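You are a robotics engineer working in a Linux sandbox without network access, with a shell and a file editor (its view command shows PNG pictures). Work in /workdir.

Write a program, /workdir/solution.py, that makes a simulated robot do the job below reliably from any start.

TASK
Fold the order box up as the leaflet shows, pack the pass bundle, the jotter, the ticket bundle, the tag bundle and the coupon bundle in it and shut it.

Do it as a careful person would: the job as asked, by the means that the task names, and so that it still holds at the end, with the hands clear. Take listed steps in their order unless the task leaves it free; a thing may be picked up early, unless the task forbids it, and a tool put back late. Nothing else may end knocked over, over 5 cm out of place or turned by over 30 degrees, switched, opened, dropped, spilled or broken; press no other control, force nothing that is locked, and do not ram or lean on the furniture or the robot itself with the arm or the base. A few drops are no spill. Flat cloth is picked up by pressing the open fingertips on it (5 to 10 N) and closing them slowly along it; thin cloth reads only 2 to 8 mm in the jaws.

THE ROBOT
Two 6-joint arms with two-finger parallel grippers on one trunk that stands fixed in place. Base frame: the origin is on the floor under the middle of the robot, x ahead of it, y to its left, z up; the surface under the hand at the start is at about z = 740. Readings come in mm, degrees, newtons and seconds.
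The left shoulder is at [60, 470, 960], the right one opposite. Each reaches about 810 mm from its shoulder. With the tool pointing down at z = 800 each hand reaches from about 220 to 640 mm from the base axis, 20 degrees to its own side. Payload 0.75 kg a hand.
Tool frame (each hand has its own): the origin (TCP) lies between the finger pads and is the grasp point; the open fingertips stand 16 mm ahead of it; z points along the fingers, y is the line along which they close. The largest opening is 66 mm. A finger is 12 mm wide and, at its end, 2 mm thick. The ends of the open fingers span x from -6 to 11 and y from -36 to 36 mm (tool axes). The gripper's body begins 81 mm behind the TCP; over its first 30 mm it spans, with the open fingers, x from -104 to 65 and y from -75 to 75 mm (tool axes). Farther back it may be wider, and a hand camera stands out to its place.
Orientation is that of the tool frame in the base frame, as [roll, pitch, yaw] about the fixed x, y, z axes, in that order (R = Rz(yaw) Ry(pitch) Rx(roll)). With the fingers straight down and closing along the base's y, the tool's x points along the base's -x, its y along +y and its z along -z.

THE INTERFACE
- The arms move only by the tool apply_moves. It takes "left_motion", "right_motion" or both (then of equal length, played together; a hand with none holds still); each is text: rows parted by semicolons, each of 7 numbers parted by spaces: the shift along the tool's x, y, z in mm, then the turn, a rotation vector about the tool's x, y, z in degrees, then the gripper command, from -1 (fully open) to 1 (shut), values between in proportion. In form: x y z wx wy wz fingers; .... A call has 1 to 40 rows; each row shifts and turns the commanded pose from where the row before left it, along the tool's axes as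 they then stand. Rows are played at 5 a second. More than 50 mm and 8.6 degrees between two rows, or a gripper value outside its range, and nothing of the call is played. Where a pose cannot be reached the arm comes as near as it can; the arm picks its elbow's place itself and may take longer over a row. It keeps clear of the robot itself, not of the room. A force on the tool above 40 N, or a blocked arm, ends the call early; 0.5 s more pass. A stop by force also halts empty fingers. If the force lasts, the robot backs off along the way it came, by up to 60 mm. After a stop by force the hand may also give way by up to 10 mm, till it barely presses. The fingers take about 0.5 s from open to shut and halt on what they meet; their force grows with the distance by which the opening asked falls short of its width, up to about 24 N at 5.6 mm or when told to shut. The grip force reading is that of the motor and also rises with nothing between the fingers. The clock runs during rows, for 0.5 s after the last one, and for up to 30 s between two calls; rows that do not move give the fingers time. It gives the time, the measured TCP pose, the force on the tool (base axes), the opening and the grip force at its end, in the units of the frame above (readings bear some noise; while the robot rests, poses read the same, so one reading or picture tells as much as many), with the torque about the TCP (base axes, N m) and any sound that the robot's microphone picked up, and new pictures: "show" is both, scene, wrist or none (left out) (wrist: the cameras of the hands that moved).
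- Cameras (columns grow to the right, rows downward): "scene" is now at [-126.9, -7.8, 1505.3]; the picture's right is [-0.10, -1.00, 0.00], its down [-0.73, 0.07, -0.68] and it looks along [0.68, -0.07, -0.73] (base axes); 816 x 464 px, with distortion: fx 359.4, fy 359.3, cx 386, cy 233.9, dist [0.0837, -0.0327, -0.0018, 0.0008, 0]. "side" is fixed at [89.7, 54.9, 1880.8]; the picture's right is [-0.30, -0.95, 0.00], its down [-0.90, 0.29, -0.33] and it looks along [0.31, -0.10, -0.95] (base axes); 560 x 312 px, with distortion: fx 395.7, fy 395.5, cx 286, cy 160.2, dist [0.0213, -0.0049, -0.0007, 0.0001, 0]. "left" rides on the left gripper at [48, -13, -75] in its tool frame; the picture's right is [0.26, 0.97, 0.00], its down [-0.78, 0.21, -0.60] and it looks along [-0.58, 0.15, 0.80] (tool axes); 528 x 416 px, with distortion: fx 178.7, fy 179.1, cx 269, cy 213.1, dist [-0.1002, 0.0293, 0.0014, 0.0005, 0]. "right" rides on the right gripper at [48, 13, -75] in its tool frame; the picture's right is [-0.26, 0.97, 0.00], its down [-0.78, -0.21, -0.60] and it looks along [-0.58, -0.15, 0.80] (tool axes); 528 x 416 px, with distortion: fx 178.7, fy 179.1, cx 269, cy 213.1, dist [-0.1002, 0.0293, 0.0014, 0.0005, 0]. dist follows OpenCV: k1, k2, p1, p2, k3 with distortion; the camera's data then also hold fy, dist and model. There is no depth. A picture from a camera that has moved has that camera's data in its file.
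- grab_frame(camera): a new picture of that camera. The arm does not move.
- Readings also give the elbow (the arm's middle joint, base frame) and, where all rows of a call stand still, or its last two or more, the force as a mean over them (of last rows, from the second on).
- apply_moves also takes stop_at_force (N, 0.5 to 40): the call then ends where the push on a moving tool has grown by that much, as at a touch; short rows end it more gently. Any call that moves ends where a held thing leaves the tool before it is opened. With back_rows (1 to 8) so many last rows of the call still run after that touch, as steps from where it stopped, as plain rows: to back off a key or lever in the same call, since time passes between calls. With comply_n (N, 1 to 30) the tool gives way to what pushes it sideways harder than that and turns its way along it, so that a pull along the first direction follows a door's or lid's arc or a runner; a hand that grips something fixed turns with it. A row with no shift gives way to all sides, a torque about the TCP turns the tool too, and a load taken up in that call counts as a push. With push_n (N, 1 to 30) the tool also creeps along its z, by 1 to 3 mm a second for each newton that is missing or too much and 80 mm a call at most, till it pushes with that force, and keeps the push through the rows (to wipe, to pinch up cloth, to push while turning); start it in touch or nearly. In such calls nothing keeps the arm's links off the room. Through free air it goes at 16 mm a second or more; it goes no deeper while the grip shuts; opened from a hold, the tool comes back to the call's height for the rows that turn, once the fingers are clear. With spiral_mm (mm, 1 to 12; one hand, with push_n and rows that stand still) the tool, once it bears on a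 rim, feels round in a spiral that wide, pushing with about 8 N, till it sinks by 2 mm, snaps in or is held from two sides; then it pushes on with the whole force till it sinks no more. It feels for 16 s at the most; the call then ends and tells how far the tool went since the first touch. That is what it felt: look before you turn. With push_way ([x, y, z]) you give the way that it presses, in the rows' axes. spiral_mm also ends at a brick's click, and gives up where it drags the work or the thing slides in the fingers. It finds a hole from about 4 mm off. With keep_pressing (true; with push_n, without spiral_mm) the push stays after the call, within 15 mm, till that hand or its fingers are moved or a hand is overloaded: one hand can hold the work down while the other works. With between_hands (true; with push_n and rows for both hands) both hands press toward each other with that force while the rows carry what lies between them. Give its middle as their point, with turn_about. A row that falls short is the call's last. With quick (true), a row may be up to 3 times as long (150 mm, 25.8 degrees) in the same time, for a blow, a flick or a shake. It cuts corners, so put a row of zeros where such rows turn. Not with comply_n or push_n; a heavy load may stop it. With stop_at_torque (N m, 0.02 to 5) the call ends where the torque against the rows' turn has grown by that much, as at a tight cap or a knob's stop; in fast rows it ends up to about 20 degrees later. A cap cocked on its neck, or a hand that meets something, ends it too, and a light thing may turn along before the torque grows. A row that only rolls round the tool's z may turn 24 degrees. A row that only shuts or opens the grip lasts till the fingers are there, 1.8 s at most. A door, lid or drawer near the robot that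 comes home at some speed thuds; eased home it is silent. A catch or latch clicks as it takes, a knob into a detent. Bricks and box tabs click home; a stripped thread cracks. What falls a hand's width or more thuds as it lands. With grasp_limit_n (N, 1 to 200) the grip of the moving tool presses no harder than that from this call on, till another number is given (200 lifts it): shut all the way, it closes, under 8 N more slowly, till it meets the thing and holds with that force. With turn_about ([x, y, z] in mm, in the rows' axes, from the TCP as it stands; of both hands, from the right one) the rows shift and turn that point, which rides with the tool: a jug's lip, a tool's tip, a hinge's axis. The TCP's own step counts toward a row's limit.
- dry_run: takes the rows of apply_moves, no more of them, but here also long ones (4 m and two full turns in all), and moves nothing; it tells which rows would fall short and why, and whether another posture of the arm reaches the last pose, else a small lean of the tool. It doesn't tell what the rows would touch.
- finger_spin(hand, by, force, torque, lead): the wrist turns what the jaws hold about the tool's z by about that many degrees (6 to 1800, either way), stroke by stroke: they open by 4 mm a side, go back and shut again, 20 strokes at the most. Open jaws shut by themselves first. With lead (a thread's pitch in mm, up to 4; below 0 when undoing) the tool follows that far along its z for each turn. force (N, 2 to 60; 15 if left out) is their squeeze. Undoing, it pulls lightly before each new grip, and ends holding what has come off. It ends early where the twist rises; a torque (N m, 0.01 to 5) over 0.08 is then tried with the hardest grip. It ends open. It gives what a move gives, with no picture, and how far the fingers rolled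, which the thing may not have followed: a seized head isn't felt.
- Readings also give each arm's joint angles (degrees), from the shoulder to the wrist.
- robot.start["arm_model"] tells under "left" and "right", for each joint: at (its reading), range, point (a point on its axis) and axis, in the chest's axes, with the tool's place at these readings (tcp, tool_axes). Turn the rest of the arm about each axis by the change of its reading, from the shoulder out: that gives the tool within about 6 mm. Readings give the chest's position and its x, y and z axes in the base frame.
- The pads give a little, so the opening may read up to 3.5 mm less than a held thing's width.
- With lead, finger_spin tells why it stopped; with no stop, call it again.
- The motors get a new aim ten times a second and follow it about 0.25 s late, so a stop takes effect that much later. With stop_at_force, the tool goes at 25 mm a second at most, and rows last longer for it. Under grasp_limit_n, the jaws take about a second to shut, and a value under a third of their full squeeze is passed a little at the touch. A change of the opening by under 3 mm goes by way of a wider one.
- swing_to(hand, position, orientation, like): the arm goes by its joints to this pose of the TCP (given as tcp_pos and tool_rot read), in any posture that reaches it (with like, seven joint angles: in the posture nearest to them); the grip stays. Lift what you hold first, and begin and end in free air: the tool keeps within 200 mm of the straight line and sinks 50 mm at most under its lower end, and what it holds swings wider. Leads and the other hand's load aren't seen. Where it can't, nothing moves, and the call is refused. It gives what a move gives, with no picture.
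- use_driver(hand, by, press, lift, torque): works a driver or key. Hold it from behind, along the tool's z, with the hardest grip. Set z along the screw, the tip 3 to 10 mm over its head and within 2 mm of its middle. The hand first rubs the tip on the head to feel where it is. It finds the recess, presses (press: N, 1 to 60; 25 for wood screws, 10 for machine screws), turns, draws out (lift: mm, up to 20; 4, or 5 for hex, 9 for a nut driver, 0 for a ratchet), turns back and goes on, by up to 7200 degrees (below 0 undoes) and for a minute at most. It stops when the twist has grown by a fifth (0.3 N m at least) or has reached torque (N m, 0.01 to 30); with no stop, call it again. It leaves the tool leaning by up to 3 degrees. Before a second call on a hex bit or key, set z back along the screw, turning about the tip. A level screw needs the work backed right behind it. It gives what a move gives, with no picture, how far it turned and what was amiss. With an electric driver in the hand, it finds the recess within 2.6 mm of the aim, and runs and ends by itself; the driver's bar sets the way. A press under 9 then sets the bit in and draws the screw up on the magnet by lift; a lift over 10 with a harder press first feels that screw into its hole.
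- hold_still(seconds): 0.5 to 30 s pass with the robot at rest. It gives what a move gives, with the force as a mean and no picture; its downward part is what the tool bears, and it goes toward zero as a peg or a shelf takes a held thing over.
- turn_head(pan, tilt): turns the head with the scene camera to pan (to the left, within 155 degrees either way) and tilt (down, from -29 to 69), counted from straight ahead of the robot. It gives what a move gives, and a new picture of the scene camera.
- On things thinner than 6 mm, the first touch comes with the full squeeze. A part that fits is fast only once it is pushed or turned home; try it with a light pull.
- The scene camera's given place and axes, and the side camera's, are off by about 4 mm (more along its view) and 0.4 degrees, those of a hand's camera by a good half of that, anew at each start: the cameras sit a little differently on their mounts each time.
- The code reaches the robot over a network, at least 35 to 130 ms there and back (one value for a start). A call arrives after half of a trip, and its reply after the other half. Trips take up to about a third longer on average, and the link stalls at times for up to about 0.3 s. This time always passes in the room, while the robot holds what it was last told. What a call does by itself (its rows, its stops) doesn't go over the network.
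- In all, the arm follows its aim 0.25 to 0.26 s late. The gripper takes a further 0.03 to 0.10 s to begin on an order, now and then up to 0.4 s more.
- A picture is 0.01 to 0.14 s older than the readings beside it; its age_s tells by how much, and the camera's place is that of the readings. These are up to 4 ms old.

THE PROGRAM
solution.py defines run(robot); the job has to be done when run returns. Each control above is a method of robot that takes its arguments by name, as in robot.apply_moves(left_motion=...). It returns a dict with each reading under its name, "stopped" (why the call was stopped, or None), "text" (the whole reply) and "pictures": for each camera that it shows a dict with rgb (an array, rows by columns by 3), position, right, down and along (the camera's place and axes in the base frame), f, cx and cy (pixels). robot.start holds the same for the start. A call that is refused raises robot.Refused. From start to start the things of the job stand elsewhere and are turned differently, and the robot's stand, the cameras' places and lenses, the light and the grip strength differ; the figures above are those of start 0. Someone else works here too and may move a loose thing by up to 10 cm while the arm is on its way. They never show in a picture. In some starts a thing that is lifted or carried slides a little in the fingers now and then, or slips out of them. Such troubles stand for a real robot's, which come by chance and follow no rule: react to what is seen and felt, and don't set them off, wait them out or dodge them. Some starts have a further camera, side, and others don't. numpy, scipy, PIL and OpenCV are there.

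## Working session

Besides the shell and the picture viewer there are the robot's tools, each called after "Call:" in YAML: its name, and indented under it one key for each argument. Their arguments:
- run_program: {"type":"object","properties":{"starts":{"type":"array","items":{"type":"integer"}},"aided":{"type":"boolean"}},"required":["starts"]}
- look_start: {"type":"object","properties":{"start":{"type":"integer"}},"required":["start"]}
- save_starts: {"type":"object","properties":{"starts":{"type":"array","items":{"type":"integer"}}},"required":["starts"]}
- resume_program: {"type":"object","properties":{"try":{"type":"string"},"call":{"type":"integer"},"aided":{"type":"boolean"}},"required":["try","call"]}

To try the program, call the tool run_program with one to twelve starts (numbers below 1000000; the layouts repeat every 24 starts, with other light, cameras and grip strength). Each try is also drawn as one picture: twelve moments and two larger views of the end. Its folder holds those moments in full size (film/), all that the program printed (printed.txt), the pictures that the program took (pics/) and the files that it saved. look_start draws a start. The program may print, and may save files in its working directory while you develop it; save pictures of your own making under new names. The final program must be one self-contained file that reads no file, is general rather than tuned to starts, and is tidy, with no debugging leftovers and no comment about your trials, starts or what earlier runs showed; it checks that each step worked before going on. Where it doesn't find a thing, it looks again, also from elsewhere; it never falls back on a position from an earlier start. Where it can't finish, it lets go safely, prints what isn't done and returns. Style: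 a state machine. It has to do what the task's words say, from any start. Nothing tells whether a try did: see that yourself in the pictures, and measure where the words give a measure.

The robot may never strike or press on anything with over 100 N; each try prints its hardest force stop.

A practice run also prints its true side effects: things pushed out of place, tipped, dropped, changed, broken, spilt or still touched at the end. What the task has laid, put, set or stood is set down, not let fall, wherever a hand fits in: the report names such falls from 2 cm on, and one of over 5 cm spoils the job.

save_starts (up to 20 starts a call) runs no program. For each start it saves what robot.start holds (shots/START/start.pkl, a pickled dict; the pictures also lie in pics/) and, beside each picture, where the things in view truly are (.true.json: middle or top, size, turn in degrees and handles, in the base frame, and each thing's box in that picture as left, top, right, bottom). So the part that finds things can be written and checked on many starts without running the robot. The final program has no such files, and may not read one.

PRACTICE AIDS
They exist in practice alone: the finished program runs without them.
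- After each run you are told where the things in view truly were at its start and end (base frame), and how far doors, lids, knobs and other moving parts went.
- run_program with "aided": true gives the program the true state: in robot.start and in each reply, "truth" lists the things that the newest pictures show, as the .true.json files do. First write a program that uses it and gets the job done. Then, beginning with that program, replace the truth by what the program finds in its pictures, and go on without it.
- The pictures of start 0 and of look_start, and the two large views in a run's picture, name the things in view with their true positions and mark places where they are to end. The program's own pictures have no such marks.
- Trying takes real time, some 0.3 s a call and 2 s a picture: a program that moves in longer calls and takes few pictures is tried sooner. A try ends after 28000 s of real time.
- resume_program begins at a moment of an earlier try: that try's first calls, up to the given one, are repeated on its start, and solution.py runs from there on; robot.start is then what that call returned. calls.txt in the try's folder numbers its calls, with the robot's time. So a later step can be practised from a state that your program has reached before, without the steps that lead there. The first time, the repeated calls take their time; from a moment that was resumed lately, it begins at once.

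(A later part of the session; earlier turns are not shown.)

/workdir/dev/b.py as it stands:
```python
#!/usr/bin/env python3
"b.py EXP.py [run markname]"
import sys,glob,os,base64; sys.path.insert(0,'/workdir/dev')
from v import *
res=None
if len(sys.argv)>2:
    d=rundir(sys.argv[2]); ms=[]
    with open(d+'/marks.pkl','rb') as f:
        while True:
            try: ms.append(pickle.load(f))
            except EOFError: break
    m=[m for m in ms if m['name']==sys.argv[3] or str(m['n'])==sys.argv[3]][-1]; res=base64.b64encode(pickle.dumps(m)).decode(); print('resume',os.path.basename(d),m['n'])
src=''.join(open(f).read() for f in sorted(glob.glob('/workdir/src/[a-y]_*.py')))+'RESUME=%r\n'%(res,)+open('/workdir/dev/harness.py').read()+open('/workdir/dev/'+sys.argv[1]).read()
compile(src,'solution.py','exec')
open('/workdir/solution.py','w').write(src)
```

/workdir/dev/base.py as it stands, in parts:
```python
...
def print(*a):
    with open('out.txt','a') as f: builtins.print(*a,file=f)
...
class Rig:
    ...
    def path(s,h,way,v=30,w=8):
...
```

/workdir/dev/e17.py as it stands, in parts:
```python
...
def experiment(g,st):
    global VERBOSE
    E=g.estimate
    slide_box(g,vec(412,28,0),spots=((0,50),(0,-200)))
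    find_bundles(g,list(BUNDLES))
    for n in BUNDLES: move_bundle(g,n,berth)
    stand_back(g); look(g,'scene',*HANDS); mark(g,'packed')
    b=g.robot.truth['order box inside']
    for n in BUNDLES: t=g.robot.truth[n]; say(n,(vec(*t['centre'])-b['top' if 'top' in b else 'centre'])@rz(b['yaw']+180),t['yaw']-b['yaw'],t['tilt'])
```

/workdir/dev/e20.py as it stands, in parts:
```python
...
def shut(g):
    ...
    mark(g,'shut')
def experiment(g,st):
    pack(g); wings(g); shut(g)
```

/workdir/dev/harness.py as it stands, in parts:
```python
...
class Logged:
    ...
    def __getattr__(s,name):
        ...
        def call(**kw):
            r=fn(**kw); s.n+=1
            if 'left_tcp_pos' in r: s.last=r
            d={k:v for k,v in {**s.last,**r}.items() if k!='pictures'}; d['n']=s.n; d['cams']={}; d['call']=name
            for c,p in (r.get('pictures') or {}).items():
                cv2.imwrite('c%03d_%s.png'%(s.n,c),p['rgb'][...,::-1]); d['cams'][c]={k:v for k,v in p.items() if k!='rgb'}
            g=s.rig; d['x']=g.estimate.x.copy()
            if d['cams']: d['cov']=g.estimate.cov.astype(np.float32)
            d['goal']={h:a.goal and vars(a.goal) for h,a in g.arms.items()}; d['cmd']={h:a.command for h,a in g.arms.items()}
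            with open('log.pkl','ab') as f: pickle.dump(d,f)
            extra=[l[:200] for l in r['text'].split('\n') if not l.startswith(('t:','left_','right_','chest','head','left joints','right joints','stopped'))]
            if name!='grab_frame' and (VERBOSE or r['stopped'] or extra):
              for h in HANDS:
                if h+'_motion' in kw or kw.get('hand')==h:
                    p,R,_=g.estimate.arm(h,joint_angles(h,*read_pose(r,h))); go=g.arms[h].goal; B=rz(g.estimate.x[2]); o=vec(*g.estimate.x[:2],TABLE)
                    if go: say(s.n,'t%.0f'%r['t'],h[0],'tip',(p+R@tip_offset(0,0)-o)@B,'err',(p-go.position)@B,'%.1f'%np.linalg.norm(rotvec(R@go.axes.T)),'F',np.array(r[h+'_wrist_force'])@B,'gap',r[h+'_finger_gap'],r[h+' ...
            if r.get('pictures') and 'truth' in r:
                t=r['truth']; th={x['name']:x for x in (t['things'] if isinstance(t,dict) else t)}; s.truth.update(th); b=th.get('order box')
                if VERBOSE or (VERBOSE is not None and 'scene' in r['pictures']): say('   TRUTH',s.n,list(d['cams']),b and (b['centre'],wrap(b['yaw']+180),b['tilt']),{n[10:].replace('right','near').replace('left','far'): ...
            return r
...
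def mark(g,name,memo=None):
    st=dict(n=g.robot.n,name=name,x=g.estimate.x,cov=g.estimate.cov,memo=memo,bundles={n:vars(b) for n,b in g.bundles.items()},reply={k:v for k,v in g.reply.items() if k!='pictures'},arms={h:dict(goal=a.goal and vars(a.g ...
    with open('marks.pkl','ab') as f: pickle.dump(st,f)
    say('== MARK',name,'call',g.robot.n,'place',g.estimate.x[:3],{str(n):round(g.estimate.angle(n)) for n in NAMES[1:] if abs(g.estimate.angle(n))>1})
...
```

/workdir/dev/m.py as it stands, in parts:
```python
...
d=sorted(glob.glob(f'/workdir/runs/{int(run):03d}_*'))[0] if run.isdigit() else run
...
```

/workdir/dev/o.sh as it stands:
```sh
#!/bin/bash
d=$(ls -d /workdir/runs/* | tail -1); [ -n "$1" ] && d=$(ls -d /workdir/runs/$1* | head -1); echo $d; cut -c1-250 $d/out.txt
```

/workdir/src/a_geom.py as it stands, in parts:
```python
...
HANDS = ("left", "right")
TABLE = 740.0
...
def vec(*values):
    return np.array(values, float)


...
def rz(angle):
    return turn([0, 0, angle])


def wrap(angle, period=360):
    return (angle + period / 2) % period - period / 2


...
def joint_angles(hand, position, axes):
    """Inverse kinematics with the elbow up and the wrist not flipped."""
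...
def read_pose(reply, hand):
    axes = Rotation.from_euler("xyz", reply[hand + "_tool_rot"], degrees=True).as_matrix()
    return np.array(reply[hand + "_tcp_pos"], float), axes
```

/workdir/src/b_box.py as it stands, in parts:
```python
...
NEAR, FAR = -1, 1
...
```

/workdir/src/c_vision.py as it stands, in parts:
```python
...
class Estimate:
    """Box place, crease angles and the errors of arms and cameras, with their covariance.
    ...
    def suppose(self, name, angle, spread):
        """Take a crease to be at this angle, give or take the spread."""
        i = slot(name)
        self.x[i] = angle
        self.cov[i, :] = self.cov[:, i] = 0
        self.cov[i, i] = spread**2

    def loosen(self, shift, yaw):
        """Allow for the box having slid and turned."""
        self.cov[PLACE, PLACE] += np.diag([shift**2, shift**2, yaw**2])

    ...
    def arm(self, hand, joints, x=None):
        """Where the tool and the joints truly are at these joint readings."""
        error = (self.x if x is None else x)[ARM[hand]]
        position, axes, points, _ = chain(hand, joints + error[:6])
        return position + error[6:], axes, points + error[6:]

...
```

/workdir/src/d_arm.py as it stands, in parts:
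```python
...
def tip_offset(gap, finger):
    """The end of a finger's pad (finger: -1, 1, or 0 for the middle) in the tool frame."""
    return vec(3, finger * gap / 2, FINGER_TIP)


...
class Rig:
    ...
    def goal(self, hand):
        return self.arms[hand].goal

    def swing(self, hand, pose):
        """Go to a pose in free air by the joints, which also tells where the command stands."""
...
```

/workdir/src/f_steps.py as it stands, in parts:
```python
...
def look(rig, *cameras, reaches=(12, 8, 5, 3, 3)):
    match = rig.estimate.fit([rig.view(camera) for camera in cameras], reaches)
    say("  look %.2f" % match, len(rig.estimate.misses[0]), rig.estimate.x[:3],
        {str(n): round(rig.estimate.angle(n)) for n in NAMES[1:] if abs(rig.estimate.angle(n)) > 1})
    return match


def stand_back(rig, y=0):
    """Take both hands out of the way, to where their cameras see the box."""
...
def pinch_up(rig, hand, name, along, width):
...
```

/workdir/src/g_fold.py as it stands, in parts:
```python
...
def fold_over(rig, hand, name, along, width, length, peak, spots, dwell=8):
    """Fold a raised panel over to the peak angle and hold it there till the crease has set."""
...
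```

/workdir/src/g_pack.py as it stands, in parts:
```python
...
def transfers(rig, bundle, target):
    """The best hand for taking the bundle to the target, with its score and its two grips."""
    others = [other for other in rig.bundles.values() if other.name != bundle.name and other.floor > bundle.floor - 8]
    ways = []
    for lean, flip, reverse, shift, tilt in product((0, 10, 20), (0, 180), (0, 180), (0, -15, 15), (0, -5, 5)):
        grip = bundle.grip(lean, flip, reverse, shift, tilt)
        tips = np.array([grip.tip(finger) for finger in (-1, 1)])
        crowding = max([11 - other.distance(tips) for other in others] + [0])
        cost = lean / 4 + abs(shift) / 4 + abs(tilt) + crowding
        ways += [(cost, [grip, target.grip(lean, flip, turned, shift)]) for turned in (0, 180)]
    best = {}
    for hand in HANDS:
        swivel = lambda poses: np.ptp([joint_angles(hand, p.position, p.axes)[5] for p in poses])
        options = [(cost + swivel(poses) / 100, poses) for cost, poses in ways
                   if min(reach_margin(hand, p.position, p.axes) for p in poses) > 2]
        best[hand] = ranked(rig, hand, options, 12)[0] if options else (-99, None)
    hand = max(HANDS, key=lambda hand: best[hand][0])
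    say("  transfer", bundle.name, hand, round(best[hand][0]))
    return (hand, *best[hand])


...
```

```bash
cd /workdir; python3 dev/m.py 45 371s 372l 373r 383s 384l 385r size=480,378; python3 - <<'E'
import sys; sys.path.insert(0,'dev')
import pickle,numpy as np
np.set_printoptions(precision=1,suppress=True,linewidth=200)
f=open('runs/045_start2/log.pkl','rb')
while True:
    try: d=pickle.load(f)
    except EOFError: break
    if 371<=d['n']<=385:
        t=d.get('truth'); th={x['name']:x for x in (t['things'] if isinstance(t,dict) else t)} if t else {}
        print(d['n'],d['call'],d['t'],d['right_tcp_pos'],d['right_tool_rot'],d['right_finger_gap'],d['right_wrist_force'],{n[10:]:x['now'] for n,x in th.items() if 'now' in x and ('lid' in n or 'back w' in n)} if d['cams'] else '')
E
```

```text
371 grab_frame 710.0 [344.2, -224.4, 931.2] [-178.5, 26.8, -123.5] 65.9 [4.9, 2.9, 0.0] {'right lid wing': 93.1, 'lid': 0.0, 'lid flap': 0.6}
372 grab_frame 710.0 [344.2, -224.4, 931.2] [-178.5, 26.8, -123.5] 65.9 [4.9, 2.9, 0.0] {'right lid wing': 93.1, 'lid': 0.0, 'lid flap': 0.6}
373 grab_frame 710.0 [344.2, -224.4, 931.2] [-178.5, 26.8, -123.5] 65.9 [4.9, 2.9, 0.0] {'right lid wing': 93.1, 'lid': 0.0, 'lid flap': 0.6}
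374 apply_moves 715.9 [308.9, -244.6, 807.9] [179.0, -33.5, 86.8] 39.9 [0.3, 0.8, 2.0] 
375 apply_moves 718.5 [308.6, -244.9, 806.5] [179.3, -33.4, 86.3] 39.9 [-0.2, 0.2, 0.8] 
376 apply_moves 719.9 [306.3, -221.0, 773.1] [179.6, -33.1, 86.6] 39.9 [-1.8, -2.6, 2.7] 
377 apply_moves 721.3 [306.8, -221.0, 772.9] [179.6, -33.2, 86.7] 1.9 [-3.2, -1.5, 3.1] 
378 apply_moves 729.9 [313.8, -83.9, 904.2] [174.9, 28.8, 83.9] 1.9 [-4.8, -9.8, 4.6] 
379 apply_moves 731.2 [313.8, -83.7, 904.3] [174.9, 28.8, 83.9] 1.9 [-4.0, -9.4, 4.1] 
380 apply_moves 734.2 [311.8, -164.9, 862.8] [177.2, -3.5, 86.4] 1.9 [2.5, 4.3, -1.2] 
381 apply_moves 735.4 [312.2, -165.3, 863.0] [177.0, -3.9, 86.3] 29.8 [3.7, 4.4, -2.0] 
382 apply_moves 736.4 [312.2, -167.9, 912.6] [176.9, -3.9, 86.1] 29.8 [-0.4, 0.0, -3.0] 
383 grab_frame 736.4 [312.2, -167.9, 912.6] [176.9, -3.9, 86.1] 29.8 [-0.4, 0.0, -3.0] {'right lid wing': 89.5, 'back wall': 19.3, 'lid': -1.4}
384 grab_frame 736.4 [312.2, -167.9, 912.6] [176.9, -3.9, 86.1] 29.8 [-0.4, 0.0, -3.0] {'right lid wing': 89.5, 'back wall': 19.3, 'lid': -1.4}
385 grab_frame 736.4 [312.2, -167.9, 912.6] [176.9, -3.9, 86.1] 29.8 [-0.4, 0.0, -3.0] {'right lid wing': 89.5, 'back wall': 19.3, 'lid': -1.4}
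```

View /workdir/pics/m.png

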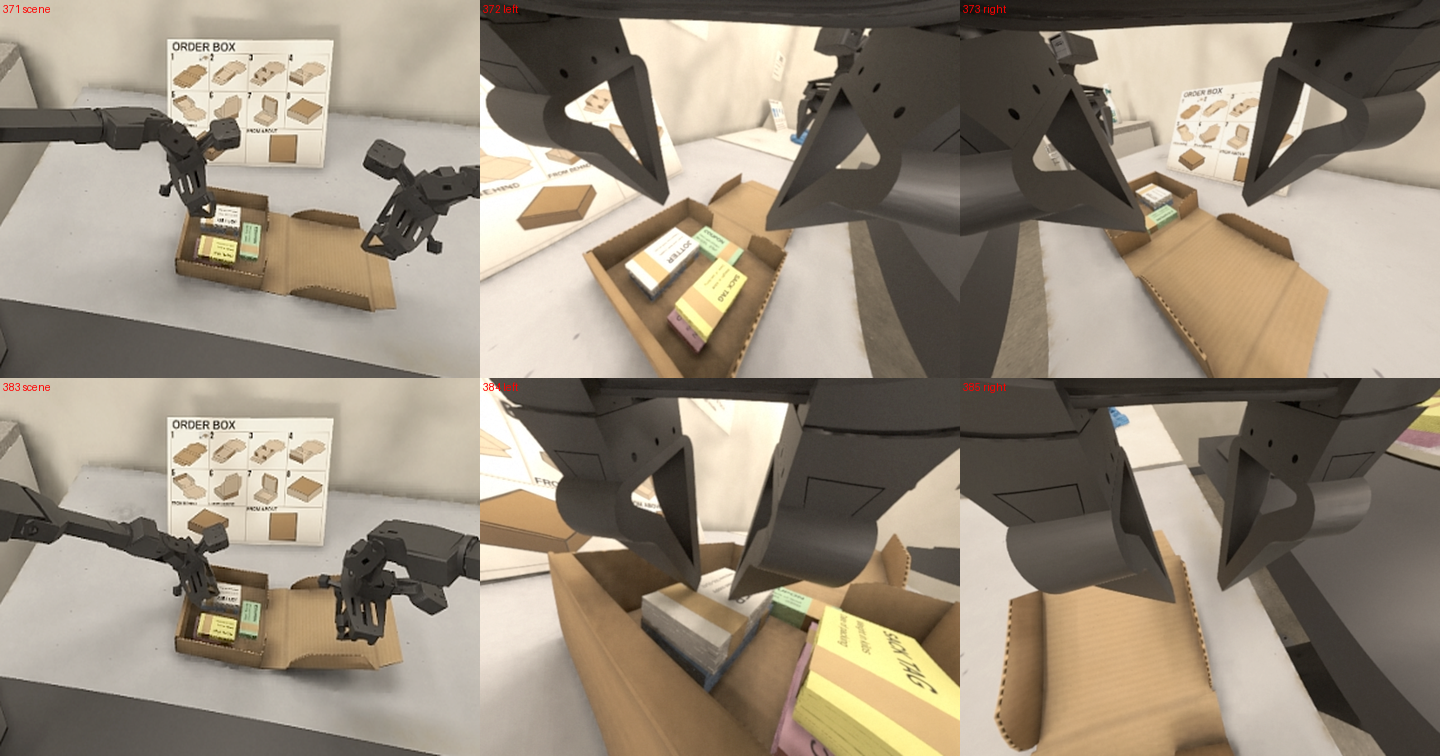

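```bash
cd /workdir; cat > dev/l.py <<'E'
#!/usr/bin/env python3
"l.py RUN from to : logged calls in the box frame"
import sys,glob,pickle
exec(''.join(open(f).read() for f in sorted(glob.glob('/workdir/src/[a-e]_*.py'))))
np.set_printoptions(precision=1,suppress=True,linewidth=200)
d0=sorted(glob.glob('/workdir/runs/%03d_*%s'%(int(sys.argv[1].split(':')[0]),(sys.argv[1].split(':')+[''])[1])))[0]
f=open(d0+'/log.pkl','rb'); E=Estimate(); last={}
while True:
    try: d=pickle.load(f)
    except EOFError: break
    show=int(sys.argv[2])<=d['n']<=int(sys.argv[3]); E.x=d['x']; B=rz(E.x[2]); o=vec(*E.x[:2],TABLE)
    if d['cams'] and show:
        t=d.get('truth'); th={x['name']:x for x in (t['things'] if isinstance(t,dict) else t)} if t else {}; b=th.get('order box')
        print(d['n'],list(d['cams']),b and (b['centre'],wrap(b['yaw']+180),b['tilt']),{n[10:].replace('right','near').replace('left','far'):x['now'] for n,x in th.items() if 'now' in x and abs(x['now'])>0.3 and abs(x['now']-89.5)>1})
    for h in HANDS:
        go=d['goal'][h]
        if go and show and not d['cams'] and (h not in last or abs(last[h]['position']-go['position']).max()+abs(last[h]['gap']-go['gap'])+abs(last[h]['force']-go['force']).max()>0):
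            p,R,_=E.arm(h,joint_angles(h,*read_pose(d,h)))
            print(d['n'],'t%.0f'%d['t'],h[0],'tip',(p+R@tip_offset(0,0)-o)@B,'err',(p-go['position'])@B,'z',R[:,2]@B,'F',np.array(d[h+'_wrist_force'])@B,'gap',d[h+'_finger_gap'],'/%.0f'%go['gap'],d[h+'_grip_force'],(d['stopped'] or '')[:60],' '.join(l for l in d['text'].split('\n') if 'heard' in l))
        last[h]=go
E
python3 dev/l.py 45 317 362 | cut -c1-170 | grep -v " l tip"; echo;  python3 dev/l.py 37 243 252 | cut -c1-170 | grep -v " l tip"
```

```text
317 t579 r tip [-113.8 -249.7   21.5] err [-1.   0.3  4.4] z [ 0.1  0.  -1. ] F [0.5 1.  1.9] gap 54.8 /54 0.1  
318 t582 r tip [-116.4 -252.5    1.4] err [-3.6 -2.4 -0.7] z [ 0. -0. -1.] F [ 0.9  2.2 13.4] gap 54.8 /54 0.3  
319 t583 r tip [-115.3 -253.4    2. ] err [-5.3 -3.2 -0.3] z [ 0. -0. -1.] F [-4.1 -0.3 17.1] gap 44.9 /42 9.8  
320 t585 r tip [-109.2 -252.6   15.5] err [-4.9 -2.5  0. ] z [-0.6 -0.  -0.8] F [-6.2 -3.4 14.1] gap 40.5 /42 0.1  
321 t586 r tip [-110.8 -249.6   42.5] err [-2.3  0.3  2.9] z [-0.6  0.  -0.8] F [ 3.4  2.6 -3.7] gap 56.5 /56 0.0  
322 t589 r tip [ -58.6 -264.   173.6] err [-1.6 -1.3  4. ] z [ 0.2  0.4 -0.9] F [4.9 3.1 0.2] gap 65.5 /66 0.1  
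323 ['scene'] ([417.0, 38.0, 741.0], -1.0, 0) {'near lid wing': 12.2, 'near back ear': 81.2}
324 ['right'] ([417.0, 38.0, 741.0], -1.0, 0) {'near lid wing': 12.2, 'near back ear': 81.2}
325 t596 r tip [-108.9 -248.9   20.1] err [-1.1  1.2  3.6] z [ 0. -0. -1.] F [1.4 0.3 0.9] gap 65.5 /66 0.2  
326 t598 r tip [-109.  -249.2    3.6] err [-1.3  0.8  2.1] z [ 0. -0. -1.] F [-0.3  1.6  2.7] gap 65.5 /66 0.1  
327 t607 r tip [ -26.8 -252.6   17.1] err [ 2.2 -2.7  2. ] z [ 0.  0. -1.] F [-3.1 -1.2  4.5] gap 65.7 /66 0.9  
329 ['right'] ([416.0, 39.0, 741.0], -1.0, 0) {'near lid wing': 157.1, 'near back ear': 81.2, 'far back ear': 84.0}
330 t614 r tip [ -75.5 -250.2   34. ] err [-0.8 -0.3  3.1] z [ 0.  0. -1.] F [ 3.7  3.6 -2.7] gap 65.5 /66 0.0  
332 t622 r tip [ -59.2 -263.9  173.4] err [-2.7 -1.   3.9] z [ 0.2  0.4 -0.9] F [ 3.1  3.2 -1.1] gap 65.5 /66 0.0  
333 ['scene'] ([416.0, 39.0, 741.0], -1.0, 0) {'near lid wing': 93.3, 'near back ear': 81.2}
334 ['left'] ([416.0, 39.0, 741.0], -1.0, 0) {'near lid wing': 93.3, 'near back ear': 81.2}
335 ['right'] ([416.0, 39.0, 741.0], -1.0, 0) {'near lid wing': 93.3, 'near back ear': 81.2}
336 t625 r tip [ 110.4 -251.1   21.1] err [-2.7 -1.2  4.1] z [-0.  0. -1.] F [0.2 0.9 1.1] gap 54.6 /54 0.1  
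337 t627 r tip [ 108.6 -252.4    1.7] err [-4.4 -2.4 -0.3] z [-0. -0. -1.] F [ 8.3  5.2 14.5] gap 54.0 /54 0.2  
338 t628 r tip [ 106.  -254.2    1.9] err [-3.9 -4.2 -0.3] z [-0.  0. -1.] F [9.5 5.3 9.9] gap 45.4 /42 9.7  
339 t630 r tip [  99.1 -253.7   15.8] err [-5.3 -3.7  0.3] z [ 0.6 -0.  -0.8] F [ 3.7  2.5 10.5] gap 40.9 /42 0.1  
340 t632 r tip [ 106.3 -250.7   46.6] err [-2.4 -0.8  6.9] z [ 0.6  0.  -0.8] F [-0.8 -0.1 -3.1] gap 56.1 /56 0.1  
341 t635 r tip [ -58.9 -263.5  172.2] err [-2.1 -0.8  2.6] z [ 0.2  0.4 -0.9] F [ 3.   4.6 -2.5] gap 65.9 /66 0.1  
342 ['scene'] ([414.0, 39.0, 741.0], -2.0, 0) {'near lid wing': 93.2, 'near back ear': 81.2}
343 ['right'] ([414.0, 39.0, 741.0], -2.0, 0) {'near lid wing': 93.2, 'near back ear': 81.2}
344 t641 r tip [ 106.5 -249.6   21.5] err [-1.   0.2  4.1] z [ 0.   0.2 -1. ] F [ 0.5 -0.1  2.3] gap 65.9 /66 0.0  
345 t643 r tip [ 106.6 -251.4    7.6] err [-0.9 -1.5  5.2] z [ 0.   0.2 -1. ] F [0.6 0.9 1.5] gap 65.9 /66 0.1  
346 t651 r tip [  23.8 -251.8   16.6] err [-5.5 -1.7  1.5] z [-0.   0.2 -1. ] F [3.2 0.9 3.3] gap 65.9 /66 0.1  
348 ['right'] ([414.0, 39.0, 741.0], -2.0, 0) {'far lid wing': 160.4, 'near back ear': 81.2, 'far back ear': 84.0, 'near lid wing': 93.2}
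349 t659 r tip [  71.4 -251.    36.6] err [-1.6 -1.   4.9] z [ 0.   0.2 -1. ] F [-4.7 -2.6  1.6] gap 65.9 /66 0.0  
351 t666 r tip [ -57.4 -265.9  173.1] err [-3.2 -1.2  3.6] z [ 0.2  0.4 -0.9] F [ 3.6  2.8 -2.4] gap 65.9 /66 0.1  
352 ['scene'] ([414.0, 39.0, 741.0], -2.0, 0) {'near lid wing': 93.1, 'near back ear': 81.2}
353 ['left'] ([414.0, 39.0, 741.0], -2.0, 0) {'near lid wing': 93.1, 'near back ear': 81.2}
354 ['right'] ([414.0, 39.0, 741.0], -2.0, 0) {'near lid wing': 93.1, 'near back ear': 81.2}
355 t670 r tip [  -0.2 -339.    22. ] err [-0.4 -2.2  4.9] z [ 0.  0. -1.] F [1.7 0.4 1.8] gap 54.0 /54 0.2  
356 t673 r tip [  -5.  -341.7    2.1] err [-5.  -4.8 -0. ] z [-0.  0. -1.] F [ 3.2  0.4 10.9] gap 54.2 /54 0.3  
357 t674 r tip [  -6.  -339.4    2.3] err [-5.8 -5.5 -0. ] z [-0.  0. -1.] F [-0.8 -2.5 11.2] gap 43.5 /42 4.1  
358 t676 r tip [  -5.5 -334.    15.9] err [-5.5 -5.7  0.3] z [-0.  -0.6 -0.8] F [-4.7 -4.5 12.5] gap 40.9 /42 0.1  
359 t677 r tip [  -0.8 -335.1   44.4] err [-0.9 -2.6  4.7] z [ 0.  -0.6 -0.8] F [ 3.1  2.5 -2.6] gap 56.3 /56 0.1  
360 t682 r tip [ -57.4 -266.3  173.8] err [-3.6 -1.3  4.3] z [ 0.2  0.4 -0.9] F [ 4.   3.7 -0.7] gap 65.9 /66 0.1  
361 ['scene'] ([414.0, 39.0, 741.0], -2.0, 0) {'near lid wing': 93.1, 'near back ear': 81.1, 'lid flap': 0.6}
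362 ['right'] ([414.0, 39.0, 741.0], -2.0, 0) {'near lid wing': 93.1, 'near back ear': 81.1, 'lid flap': 0.6}

243 ['right'] ([419.0, 43.0, 742.0], 0.0, 0) {'near back ear': 81.2}
244 t474 r tip [   1.6 -338.    17.3] err [ 1.5 -1.1  0.2] z [ 0.  0. -1.] F [0.9 0.6 1.1] gap 54.2 /54 0.1  
245 t476 r tip [  -0.2 -338.1    1.5] err [-0.2 -1.3 -0.6] z [-0.  0. -1.] F [ 5.3  2.8 16.2] gap 54.6 /54 0.3  
246 t477 r tip [  -0.9 -336.6    1.7] err [-0.8 -2.7 -0.6] z [-0.  0. -1.] F [ 3.6  0.6 15.7] gap 45.8 /42 13.1  
247 t479 r tip [  -0.7 -330.3   15.5] err [-0.8 -2.1 -0.1] z [ 0.  -0.6 -0.8] F [-0.8 -1.  16. ] gap 40.5 /42 0.0  
248 t481 r tip [   0.7 -335.2   40.3] err [ 0.6 -2.7  0.6] z [ 0.  -0.6 -0.8] F [ 4.5  3.6 -4. ] gap 56.5 /56 0.0  
249 t486 r tip [ -58.1 -263.   170. ] err [-0.2 -0.7  0.5] z [ 0.2  0.4 -0.9] F [ 4.8  3.5 -0.5] gap 65.9 /66 0.0  
250 ['scene'] ([419.0, 42.0, 742.0], 0.0, 0) {'lid flap': 8.8, 'near back ear': 81.1}
251 ['right'] ([419.0, 42.0, 742.0], 0.0, 0) {'lid flap': 8.8, 'near back ear': 81.1}
252 t491 r tip [  -0.5 -331.2   18.5] err [-0.5  0.4  1.2] z [ 0.2 -0.  -1. ] F [1.1 1.  1.8] gap 65.9 /66 0.1  
```

```bash
cd /workdir; python3 - <<'E'
s=open('dev/e20.py').read()
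s=s[:s.index('def experiment')]+'''def experiment(g,st):
    E=g.estimate
    for h in HANDS: g.swing(h,g.goal(h))
    E.suppose('flap',0,1); E.suppose(('wing',NEAR),93,1); E.loosen(5,2); look(g,'scene',*HANDS)
    for name,al,w,L in (('flap',0,43.3,174),):
        pinch_up(g,'right',name,al,w); stand_back(g,-120); look(g,'scene','right')
        fold_over(g,'right',name,al,w,L,158,[(0,0,-160),(2,0,-150),(4,0,-125)])
        stand_back(g,-120); look(g,'scene',*HANDS)
    mark(g,'wings'); shut(g)
'''
open('dev/e21.py','w').write(s)
E
python3 dev/b.py e21.py 45 wings
```

```text
resume 045_start2 373
```

Call:
resume_program:
  try: "045_start2"
  call: 373
  aided: true

```text
start 2: the program ran to its end; ended at 815 s after 82 calls; force stops 3, the hardest at 46 N; side effects: pass bundle is still touched; picture: runs/046_start2/film.png
truly, at the start (base frame, mm): order box middle [411.0, 80.0, 741.0], turned -172.0 degrees; pass bundle middle [373.0, 376.0, 748.0], turned -28.0 degrees; order box inside top [411.0, 78.0, 743.0], turned -172.0 degrees; jotter middle [561.0, 384.0, 748.0], turned 42.0 degrees; ticket bundle middle [626.0, -300.0, 748.0], turned -62.0 degrees; tag bundle middle [332.0, -444.0, 748.0], turned 96.0 degrees; coupon bundle middle [509.0, -386.0, 748.0], turned -136.0 degrees; order box right lid wing middle [332.0, -166.0, 741.0], turned to 0.0 degrees (shut 90.0, open 0.0); order box right front ear middle [274.0, 180.0, 741.0], turned to -0.0 degrees (shut 90.0, open 0.0); order box right back ear middle [306.0, -52.0, 741.0], turned to 0.0 degrees (shut 90.0, open 0.0); order box right side middle [289.0, 63.0, 741.0], turned to 0.0 degrees (shut 90.0, open 0.0); order box front wall middle [394.0, 196.0, 741.0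], turned to -0.0 degrees (shut 90.0, open 0.0); order box lid middle [442.0, -147.0, 741.0], turned to 0.0 degrees (shut 90.0, open 0.0); order box wall top middle [390.0, 225.0, 741.0], turned to -0.0 degrees (shut 90.0, open 0.0); order box back wall middle [427.0, -36.0, 741.0], turned to -0.0 degrees (shut 90.0, open 0.0); order box inner wall middle [387.0, 253.0, 741.0], turned to -0.0 degrees (shut 90.0, open 0.0)
truly, at the end (base frame, mm): order box middle [454.0, 127.0, 741.0], turned 163.0 degrees; pass bundle middle [492.0, 120.0, 751.0], turned -105.0 degrees; order box inside top [453.0, 125.0, 743.0], turned 163.0 degrees; jotter middle [561.0, 384.0, 748.0], turned 42.0 degrees; ticket bundle middle [623.0, -365.0, 748.0], turned -64.0 degrees; tag bundle middle [341.0, -55.0, 751.0], turned 79.0 degrees; coupon bundle middle [509.0, -386.0, 748.0], turned -136.0 degrees; order box inner wall middle [478.0, 208.0, 767.0], turned to 89.4 degrees (shut 90.0, open 0.0); order box wall top middle [480.0, 212.0, 793.0], turned to 89.8 degrees (shut 90.0, open 0.0); order box front wall middle [481.0, 215.0, 767.0], turned to 89.4 degrees (shut 90.0, open 0.0); order box left side middle [546.0, 99.0, 767.0], turned to 89.2 degrees (shut 90.0, open 0.0); order box right side middle [361.0, 155.0, 767.0], turned to 89.2 degrees (shut 90.0, open 0.0); order box right back ear middle [361.0, 59.0, 767.0], turned to 81.4 degrees (shut 90.0, open 0.0); order box left back ear middle [493.0, 20.0, 767.0], turned to 84.0 degrees (shut 90.0, open 0.0); order box back wall middle [420.0, 15.0, 742.0], turned to 0.1 degrees (shut 90.0, open 0.0); order box lid middle [387.0, -92.0, 742.0], turned to -0.1 degrees (shut 90.0, open 0.0)
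truly, parts that move: order box right lid wing turns from 90 (shut) to 0 (open) degrees: 0 at the start, 0 to 0.4 on the way, 0.4 at the end; order box right front ear turns from 90 (shut) to 0 (open) degrees: -0 at the start, -0 to -0 on the way, -0 at the end; order box right back ear turns from 90 (shut) to 0 (open) degrees: 0 at the start, 0 to 112.2 on the way, 81.4 at the end; order box right side turns from 90 (shut) to 0 (open) degrees: 0 at the start, 0 to 89.2 on the way, 89.2 at the end; order box front wall turns from 90 (shut) to 0 (open) degrees: -0 at the start, -0 to 89.4 on the way, 89.4 at the end; order box lid turns from 90 (shut) to 0 (open) degrees: 0 at the start, -0.1 to 1.1 on the way, -0.1 at the end; order box wall top turns from 90 (shut) to 0 (open) degrees: -0 at the start, -0 to 89.9 on the way, 89.8 at the end; order box back wall turns from 90 (shut) to 0 (open) degrees: -0 at the start, -1.4 to 0.1 on the way, 0.1 at the end
```

```bash
cd /workdir; dev/o.sh | grep -v "TRUTH\|  see \|transfer\|touch\|slid\|down \|choose" | sed 's/{.front.*//' | cut -c1-200
```

```text
/workdir/runs/046_start2
374 t704 l tip [-43.5  28.2 177.8] err [ 1.6 -3.1  8.2] 1.3 F [-0.2 -0.9  1.6] gap 65.9 0.0  ['stops so far: 3, the hardest at 46 N']
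375 t705 r tip [ -52.4 -262.8  174.8] err [2.4 0.9 5.2] 0.7 F [-0.1  0.3  2. ] gap 63.8 0.1  ['stops so far: 3, the hardest at 46 N']
  look 0.12 807 [427.2  30.2 -10.4] 
379 t710 r tip [  -0.4 -337.7   18.3] err [-0.4 -0.8  1.1] 0.6 F [0.6 1.2 2.1] gap 53.8 0.1  ['stops so far: 3, the hardest at 46 N']
380 t712 r tip [  -2.  -337.2    0.9] err [-1.9 -0.4 -1.2] 0.3 F [ 3.7  3.7 18.3] gap 53.3 0.1  ['stops so far: 3, the hardest at 46 N']
381 t713 r tip [  -1.6 -342.3    0.6] err [-1.4 -8.2 -1.7] 1.3 F [-1.1 -5.8 20.5] gap 43.0 2.0  ['stops so far: 3, the hardest at 46 N']
382 t715 r tip [  -1.  -336.3   13.4] err [-0.7 -7.8 -2.3] 1.4 F [-3.7 -7.3 18.2] gap 40.3 0.1  ['stops so far: 3, the hardest at 46 N']
383 t717 r tip [   0.3 -335.1   39.5] err [ 0.3 -2.5 -0.3] 0.5 F [ 2.2  2.3 -3. ] gap 56.3 0.0  ['stops so far: 3, the hardest at 46 N']
384 t721 l tip [-54.5  23.9 168.4] err [ 1.9  0.7 -1.2] 0.2 F [-3.8  2.6 -0.1] gap 65.9 0.0  ['stops so far: 3, the hardest at 46 N']
384 t721 r tip [ -41.7 -273.4  169.5] err [ 0.8 -1.3 -0.1] 0.3 F [ 3.2  3.7 -0.7] gap 64.3 0.0  ['stops so far: 3, the hardest at 46 N']
  look 0.23 497 [429.9  37.8 -14.3] 
387 t727 l tip [  -0.2 -127.1   19.8] err [-0.2 -2.1 -1.3] 0.2 F [-3.7  3.   2.1] gap 56.1 0.0  ['stops so far: 3, the hardest at 46 N']
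387 t727 r tip [   1.1 -332.3   17.2] err [ 1.1 -1.2  0.8] 0.3 F [0.3 0.1 1.7] gap 64.3 0.0  ['stops so far: 3, the hardest at 46 N']
388 t729 l tip [  -0.5 -126.     7.6] err [-0.6 -0.9  1.5] 0.6 F [ 8.2 -6.9 21.1] gap 55.6 0.2  ['stops so far: 3, the hardest at 46 N']
388 t729 r tip [  -0.1 -333.1    1.1] err [-0.1 -1.9 -0.4] 0.5 F [ 0.1 -0.4  2.7] gap 64.3 0.0  ['stops so far: 3, the hardest at 46 N']
389 t737 r tip [  -5.8 -251.    11.4] err [-5.7  2.3 -3.7] 0.6 F [-1.4 -2.4  2.3] gap 64.3 0.0  ['stops so far: 3, the hardest at 46 N']
390 t742 r tip [  -5.5 -250.4   11.4] err [-5.4  2.9 -3.7] 0.6 F [-1.3 -2.8  1.7] gap 64.3 0.0  ['stops so far: 3, the hardest at 46 N']
392 t745 r tip [   0.3 -297.8   31.2] err [ 0.4 -1.2 -0.5] 0.3 F [ 3.8  4.4 -2.7] gap 64.3 0.1  ['stops so far: 3, the hardest at 46 N']
393 t746 l tip [  -1.3 -124.5   19.2] err [-1.3  0.4 -1.8] 0.3 F [ 6.6 -4.2 -4.1] gap 56.1 0.0  ['stops so far: 3, the hardest at 46 N']
394 t751 l tip [-64.3  20.2 170.1] err [-2.6  1.3  0.6] 0.3 F [ 4.9 -3.7 -0.8] gap 65.9 0.0  ['stops so far: 3, the hardest at 46 N']
394 t751 r tip [ -34.3 -276.   169.3] err [-0.1 -0.  -0.2] 0.3 F [ 3.   3.  -0.2] gap 64.3 0.2  ['stops so far: 3, the hardest at 46 N']
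  look 0.20 803 [424.9  31.8 -14.9] 
== MARK wings call 397 place [424.9  31.8 -14.9] 
398 t753 l tip [38.8 23.4 67.4] err [-0.3  1.4 -0.7] 0.3 F [ 1.7 -1.3  1.7] gap 20.2 0.1  ['stops so far: 3, the hardest at 46 N']
398 t753 r tip [ -90.4 -265.2   58.9] err [0.  0.9 0.4] 0.3 F [1.1 0.5 1.9] gap 39.7 0.0  ['stops so far: 3, the hardest at 46 N']
399 t756 l tip [32.6 26.3 26. ] err [ -6.1   4.1 -11.9] 1.5 F [-0.2 -0.1  2. ] gap 20.2 0.1  ['stops so far: 3, the hardest at 46 N']
400 t757 r tip [ -90.6 -251.2   21.6] err [-0.3 -1.9 -0.7] 0.3 F [ 0.1 -2.8  1.9] gap 39.7 0.1  ['stops so far: 3, the hardest at 46 N']
401 t759 r tip [ -89.6 -249.    21.8] err [ 0.6  0.2 -0.5] 0.3 F [ 0.6 -1.3  0.5] gap 0.0 25.9  ['stops so far: 3, the hardest at 46 N']
402 t767 r tip [ -90.  -133.5  143.9] err [ 0.3 -0.4 -0.2] 0.2 F [-2.  -8.7  0. ] gap 0.0 25.2  ['stops so far: 3, the hardest at 46 N']
403 t769 r tip [ -90.1 -133.4  143.8] err [ 0.3 -0.3 -0.3] 0.2 F [-2.2 -7.1 -0.6] gap 0.0 25.9  ['stops so far: 3, the hardest at 46 N']
404 t772 r tip [ -90.5 -210.5  102.3] err [-0.2 -1.3  0.1] 0.1 F [ 1.8  5.7 -2.4] gap 0.0 25.5  ['stops so far: 3, the hardest at 46 N']
405 t773 r tip [ -90.6 -210.7  102. ] err [-0.2 -1.5 -0.2] 0.3 F [ 1.2  5.6 -1.4] gap 30.0 0.1  ['stops so far: 3, the hardest at 46 N']
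406 t774 r tip [ -89.2 -207.7  150. ] err [ 1.2 -0.6 -2.2] 0.2 F [-0.3  0.  -2.7] gap 30.0 0.1  ['stops so far: 3, the hardest at 46 N']
   PROBE lifted 409 ([454.0, 128.0, 742.0], -17.0, 0) {'far back ear': 84.0, 'near back ear': 81.5}
== MARK lifted call 409 place [424.9  31.8 -14.9] 
410 t778 r tip [  -1.3 -336.7   31.1] err [-1.2 -1.4 -0.3] 0.5 F [-1.6 -1.3  1.7] gap 50.0 0.1  ['stops so far: 3, the hardest at 46 N']
411 t780 r tip [  -1.7 -291.7   31.7] err [-1.7 -1.4  0.3] 0.2 F [-2.8 -2.2  2.4] gap 50.0 0.0  ['stops so far: 3, the hardest at 46 N']
412 t786 r tip [ -0.4 -84.7 165.4] err [-0.4 -0.2  0.1] 0.3 F [-3.4 -4.3 -0.3] gap 50.0 0.1  ['stops so far: 3, the hardest at 46 N']
   PROBE 105 415 ([454.0, 128.0, 742.0], -17.0, 0) {'far back ear': 84.0, 'near back ear': 81.5}
416 t790 l tip [  2.9 103.9  23. ] err [2.7 5.4 3. ] 0.7 F [-6.2  3.6  7. ] gap 55.9 0.1  ['stops so far: 3, the hardest at 46 N']
   PROBE braced 419 ([454.0, 128.0, 741.0], -17.0, 0) {'far back ear': 84.0, 'near back ear': 81.5}
== MARK braced call 419 place [424.9  31.8 -14.9] 
420 t793 r tip [ -0.5 -51.7 150.4] err [-0.5 -0.6 -0.1] 0.2 F [-2.6 -5.4 -0.1] gap 50.0 0.1  ['stops so far: 3, the hardest at 46 N']
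   PROBE 120 423 ([454.0, 127.0, 741.0], -17.0, 0) {'far back ear': 84.0, 'near back ear': 81.5}
424 t795 r tip [ -0.7 -19.7 134.3] err [-0.7 -0.5 -0.1] 0.1 F [-1.6 -6.6  0.7] gap 50.0 0.1  ['stops so far: 3, the hardest at 46 N']
   PROBE 135 427 ([454.0, 127.0, 741.0], -17.0, 0) {'far back ear': 84.0, 'near back ear': 81.5}
428 t797 r tip [ -0.8   6.3 110.6] err [-0.8 -1.1 -0.9] 0.2 F [-3.3 -6.8  0. ] gap 50.0 0.0  ['stops so far: 3, the hardest at 46 N']
   PROBE 150 431 ([454.0, 127.0, 741.0], -17.0, 0) {'far back ear': 84.0, 'near back ear': 81.5}
432 t799 r tip [-0.6 14.6 92.5] err [-0.7 -1.5 -0.8] 0.1 F [-2.7 -6.9  1.8] gap 50.0 0.0  ['stops so far: 3, the hardest at 46 N']
   PROBE 160 435 ([454.0, 127.0, 741.0], -17.0, 0) {'far back ear': 84.0, 'near back ear': 81.5}
436 t800 r tip [-0.6 21.3 73.9] err [-0.6 -0.2 -0.1] 0.1 F [-3.5 -7.5  1.1] gap 50.0 0.1  ['stops so far: 3, the hardest at 46 N']
   PROBE 170 439 ([454.0, 127.0, 741.0], -17.0, 0) {'far back ear': 84.0, 'near back ear': 81.5}
440 t802 r tip [-0.3 22.3 63.8] err [-0.3 -0.6 -0.3] 0.2 F [-2.3 -7.2  2.2] gap 50.0 0.1  ['stops so far: 3, the hardest at 46 N']
   PROBE 175 443 ([454.0, 127.0, 741.0], -17.0, 0) {'far back ear': 84.0, 'near back ear': 81.5}
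444 t803 r tip [-0.4 23.7 53.8] err [-0.4  0.2 -0.3] 0.3 F [-2.4 -7.4  1.5] gap 50.0 0.1  ['stops so far: 3, the hardest at 46 N']
   PROBE 180 447 ([454.0, 127.0, 741.0], -17.0, 0) {'far back ear': 84.0, 'near back ear': 81.5}
448 t809 r tip [-6.1 13.  36.7] err [ -5.9  -9.9 -17.2] 2.5 F [-0.  -1.8  1. ] gap 50.0 0.0  ['stops so far: 3, the hardest at 46 N']
   PROBE pressed 451 ([454.0, 127.0, 741.0], -17.0, 0) {'far back ear': 84.0, 'near back ear': 81.4}
== MARK pressed call 451 place [424.9  31.8 -14.9] 
452 t815 r tip [ -1.7  23.2 113.5] err [-1.7 -0.3 -0.6] 0.1 F [ 1.   1.5 -3.3] gap 50.0 0.1  ['stops so far: 3, the hardest at 46 N']
   PROBE free 455 ([454.0, 127.0, 741.0], -17.0, 0) {'far back ear': 84.0, 'near back ear': 81.4}
== MARK shut call 455 place [424.9  31.8 -14.9] 
```

```bash
cd /workdir; for r in 030 035; do sed -n '/^def experiment/,$p' runs/${r}_start2/solution.py; done; for r in 027 029 030 035; do echo == $r; python3 dev/l.py $((10#$r)) 0 999 | grep "scene" | cut -c1-210; done; grep -n "^def\|^class" src/*.py | wc -l
```

```text
def experiment(g,st):
    global VERBOSE
    E=g.estimate
    pinch_up(g,'left','top',0,55.9); E.suppose('top',6,4); E.suppose('inner',0,3)
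    stand_back(g); look(g,'scene','left'); mark(g,'frontpinched')
    W=choose(g,{'left':sweeps(g,'top',0,55.9,176,85),'right':holds(g,'right',HOLD_SPOTS['right'])})
    take_places(g,W); P=W['left']; VERBOSE=True
    g.move({'left':P[1:6]},speed=8); g.view('left')
    g.move({'left':P[6:]},speed=8); g.view('left'); g.view('right')
    g.move({'left':[p.but(force=(0,0,0)) for p in P[::-1][:-3]]+[hover(P[0],25)]},speed=10); g.view('left'); g.view('right')
    mark(g,'frontswept')
    Q=choose(g,{'left':front_rolls(g,195)})['left']
    travel(g,{'left':hover(Q[0])},60)
    for i,q in enumerate(Q):
        g.move({'left':[q]},speed=7,wait=2*(i==13))
        if i>1: g.view('right')
    g.view('left')
def experiment(g,st):
    global VERBOSE
    E=g.estimate
    Q=choose(g,{'left':front_rolls(g,195)})['left']
    travel(g,{'left':hover(Q[0])},60)
    g.move({'left':Q[:7]},speed=7); VERBOSE=True
    g.move({'left':Q[7:12]},speed=5); g.view('right')
    g.move({'left':Q[12:14]},speed=3,wait=8); g.view('right'); g.move({'left':Q[14:15]},wait=5,grasp_limit_n=8); g.view('left')
    g.move({'left':[Q[15],hover(Q[15],60)]},speed=8,grasp_limit_n=200); g.view('right')
    VERBOSE=False
    let_go(g,'right')
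    for n in ('front','top','inner',('side',1),('side',-1),('ear',1,1),('ear',-1,1)): E.suppose(n,90,2)
    E.loosen(4,2); stand_back(g); look(g,'scene',*HANDS); mark(g,'front')
== 027
50 ['scene'] ([414.0, 56.0, 741.0], 0.0, 0) {'front wall': 0.6, 'near lid wing': 0.4, 'near side': 15.0}
60 ['scene'] ([416.0, 56.0, 741.0], 1.0, 0) {'near front ear': -10.0, 'near back ear': -10.0, 'near lid wing': 0.4, 'near side': 85.4}
69 ['scene'] ([413.0, 58.0, 741.0], 1.0, 0) {'near front ear': -10.0, 'near back ear': -10.0, 'near lid wing': 0.4, 'near side': 85.3}
79 ['scene'] ([412.0, 59.0, 741.0], 2.0, 0) {'near back ear': -9.9, 'near front ear': -9.9, 'near lid wing': 0.4, 'far back ear': -1.1}
== 029
88 ['scene'] ([397.0, 13.0, 742.0], 1.0, 0) {'near back ear': -9.9, 'near front ear': -9.9, 'wall top': 0.4, 'near lid wing': 0.4, 'far front ear': -1.1}
103 ['scene'] ([397.0, 13.0, 742.0], 1.0, 0) {'near front ear': 83.6, 'near back ear': -9.9, 'wall top': 0.4, 'near lid wing': 0.4, 'far back ear': -1.1}
117 ['scene'] ([397.0, 12.0, 741.0], 1.0, 0) {'near front ear': 83.6, 'near back ear': -9.9, 'wall top': 0.4, 'far front ear': 83.7, 'near lid wing': 0.4}
132 ['scene'] ([397.0, 11.0, 742.0], 1.0, 0) {'near back ear': 81.6, 'near front ear': 83.6, 'wall top': 0.5, 'far front ear': 83.6, 'near lid wing': 0.4}
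146 ['scene'] ([398.0, 11.0, 742.0], 1.0, 0) {'near back ear': 81.5, 'near front ear': 83.6, 'wall top': 0.5, 'far back ear': 84.2, 'far front ear': 83.6}
== 030
155 ['scene'] ([400.0, 10.0, 742.0], 1.0, 0) {'near back ear': 81.5, 'near front ear': 83.6, 'inner wall': -1.4, 'wall top': 7.1, 'far back ear': 84.2, 'far front ear': 83.5}
== 035
179 ['scene'] ([400.0, 7.0, 741.0], 0.0, 0) {'wall top': 75.3, 'near back ear': 81.4, 'inner wall': 103.6, 'far back ear': 84.2}
88
```

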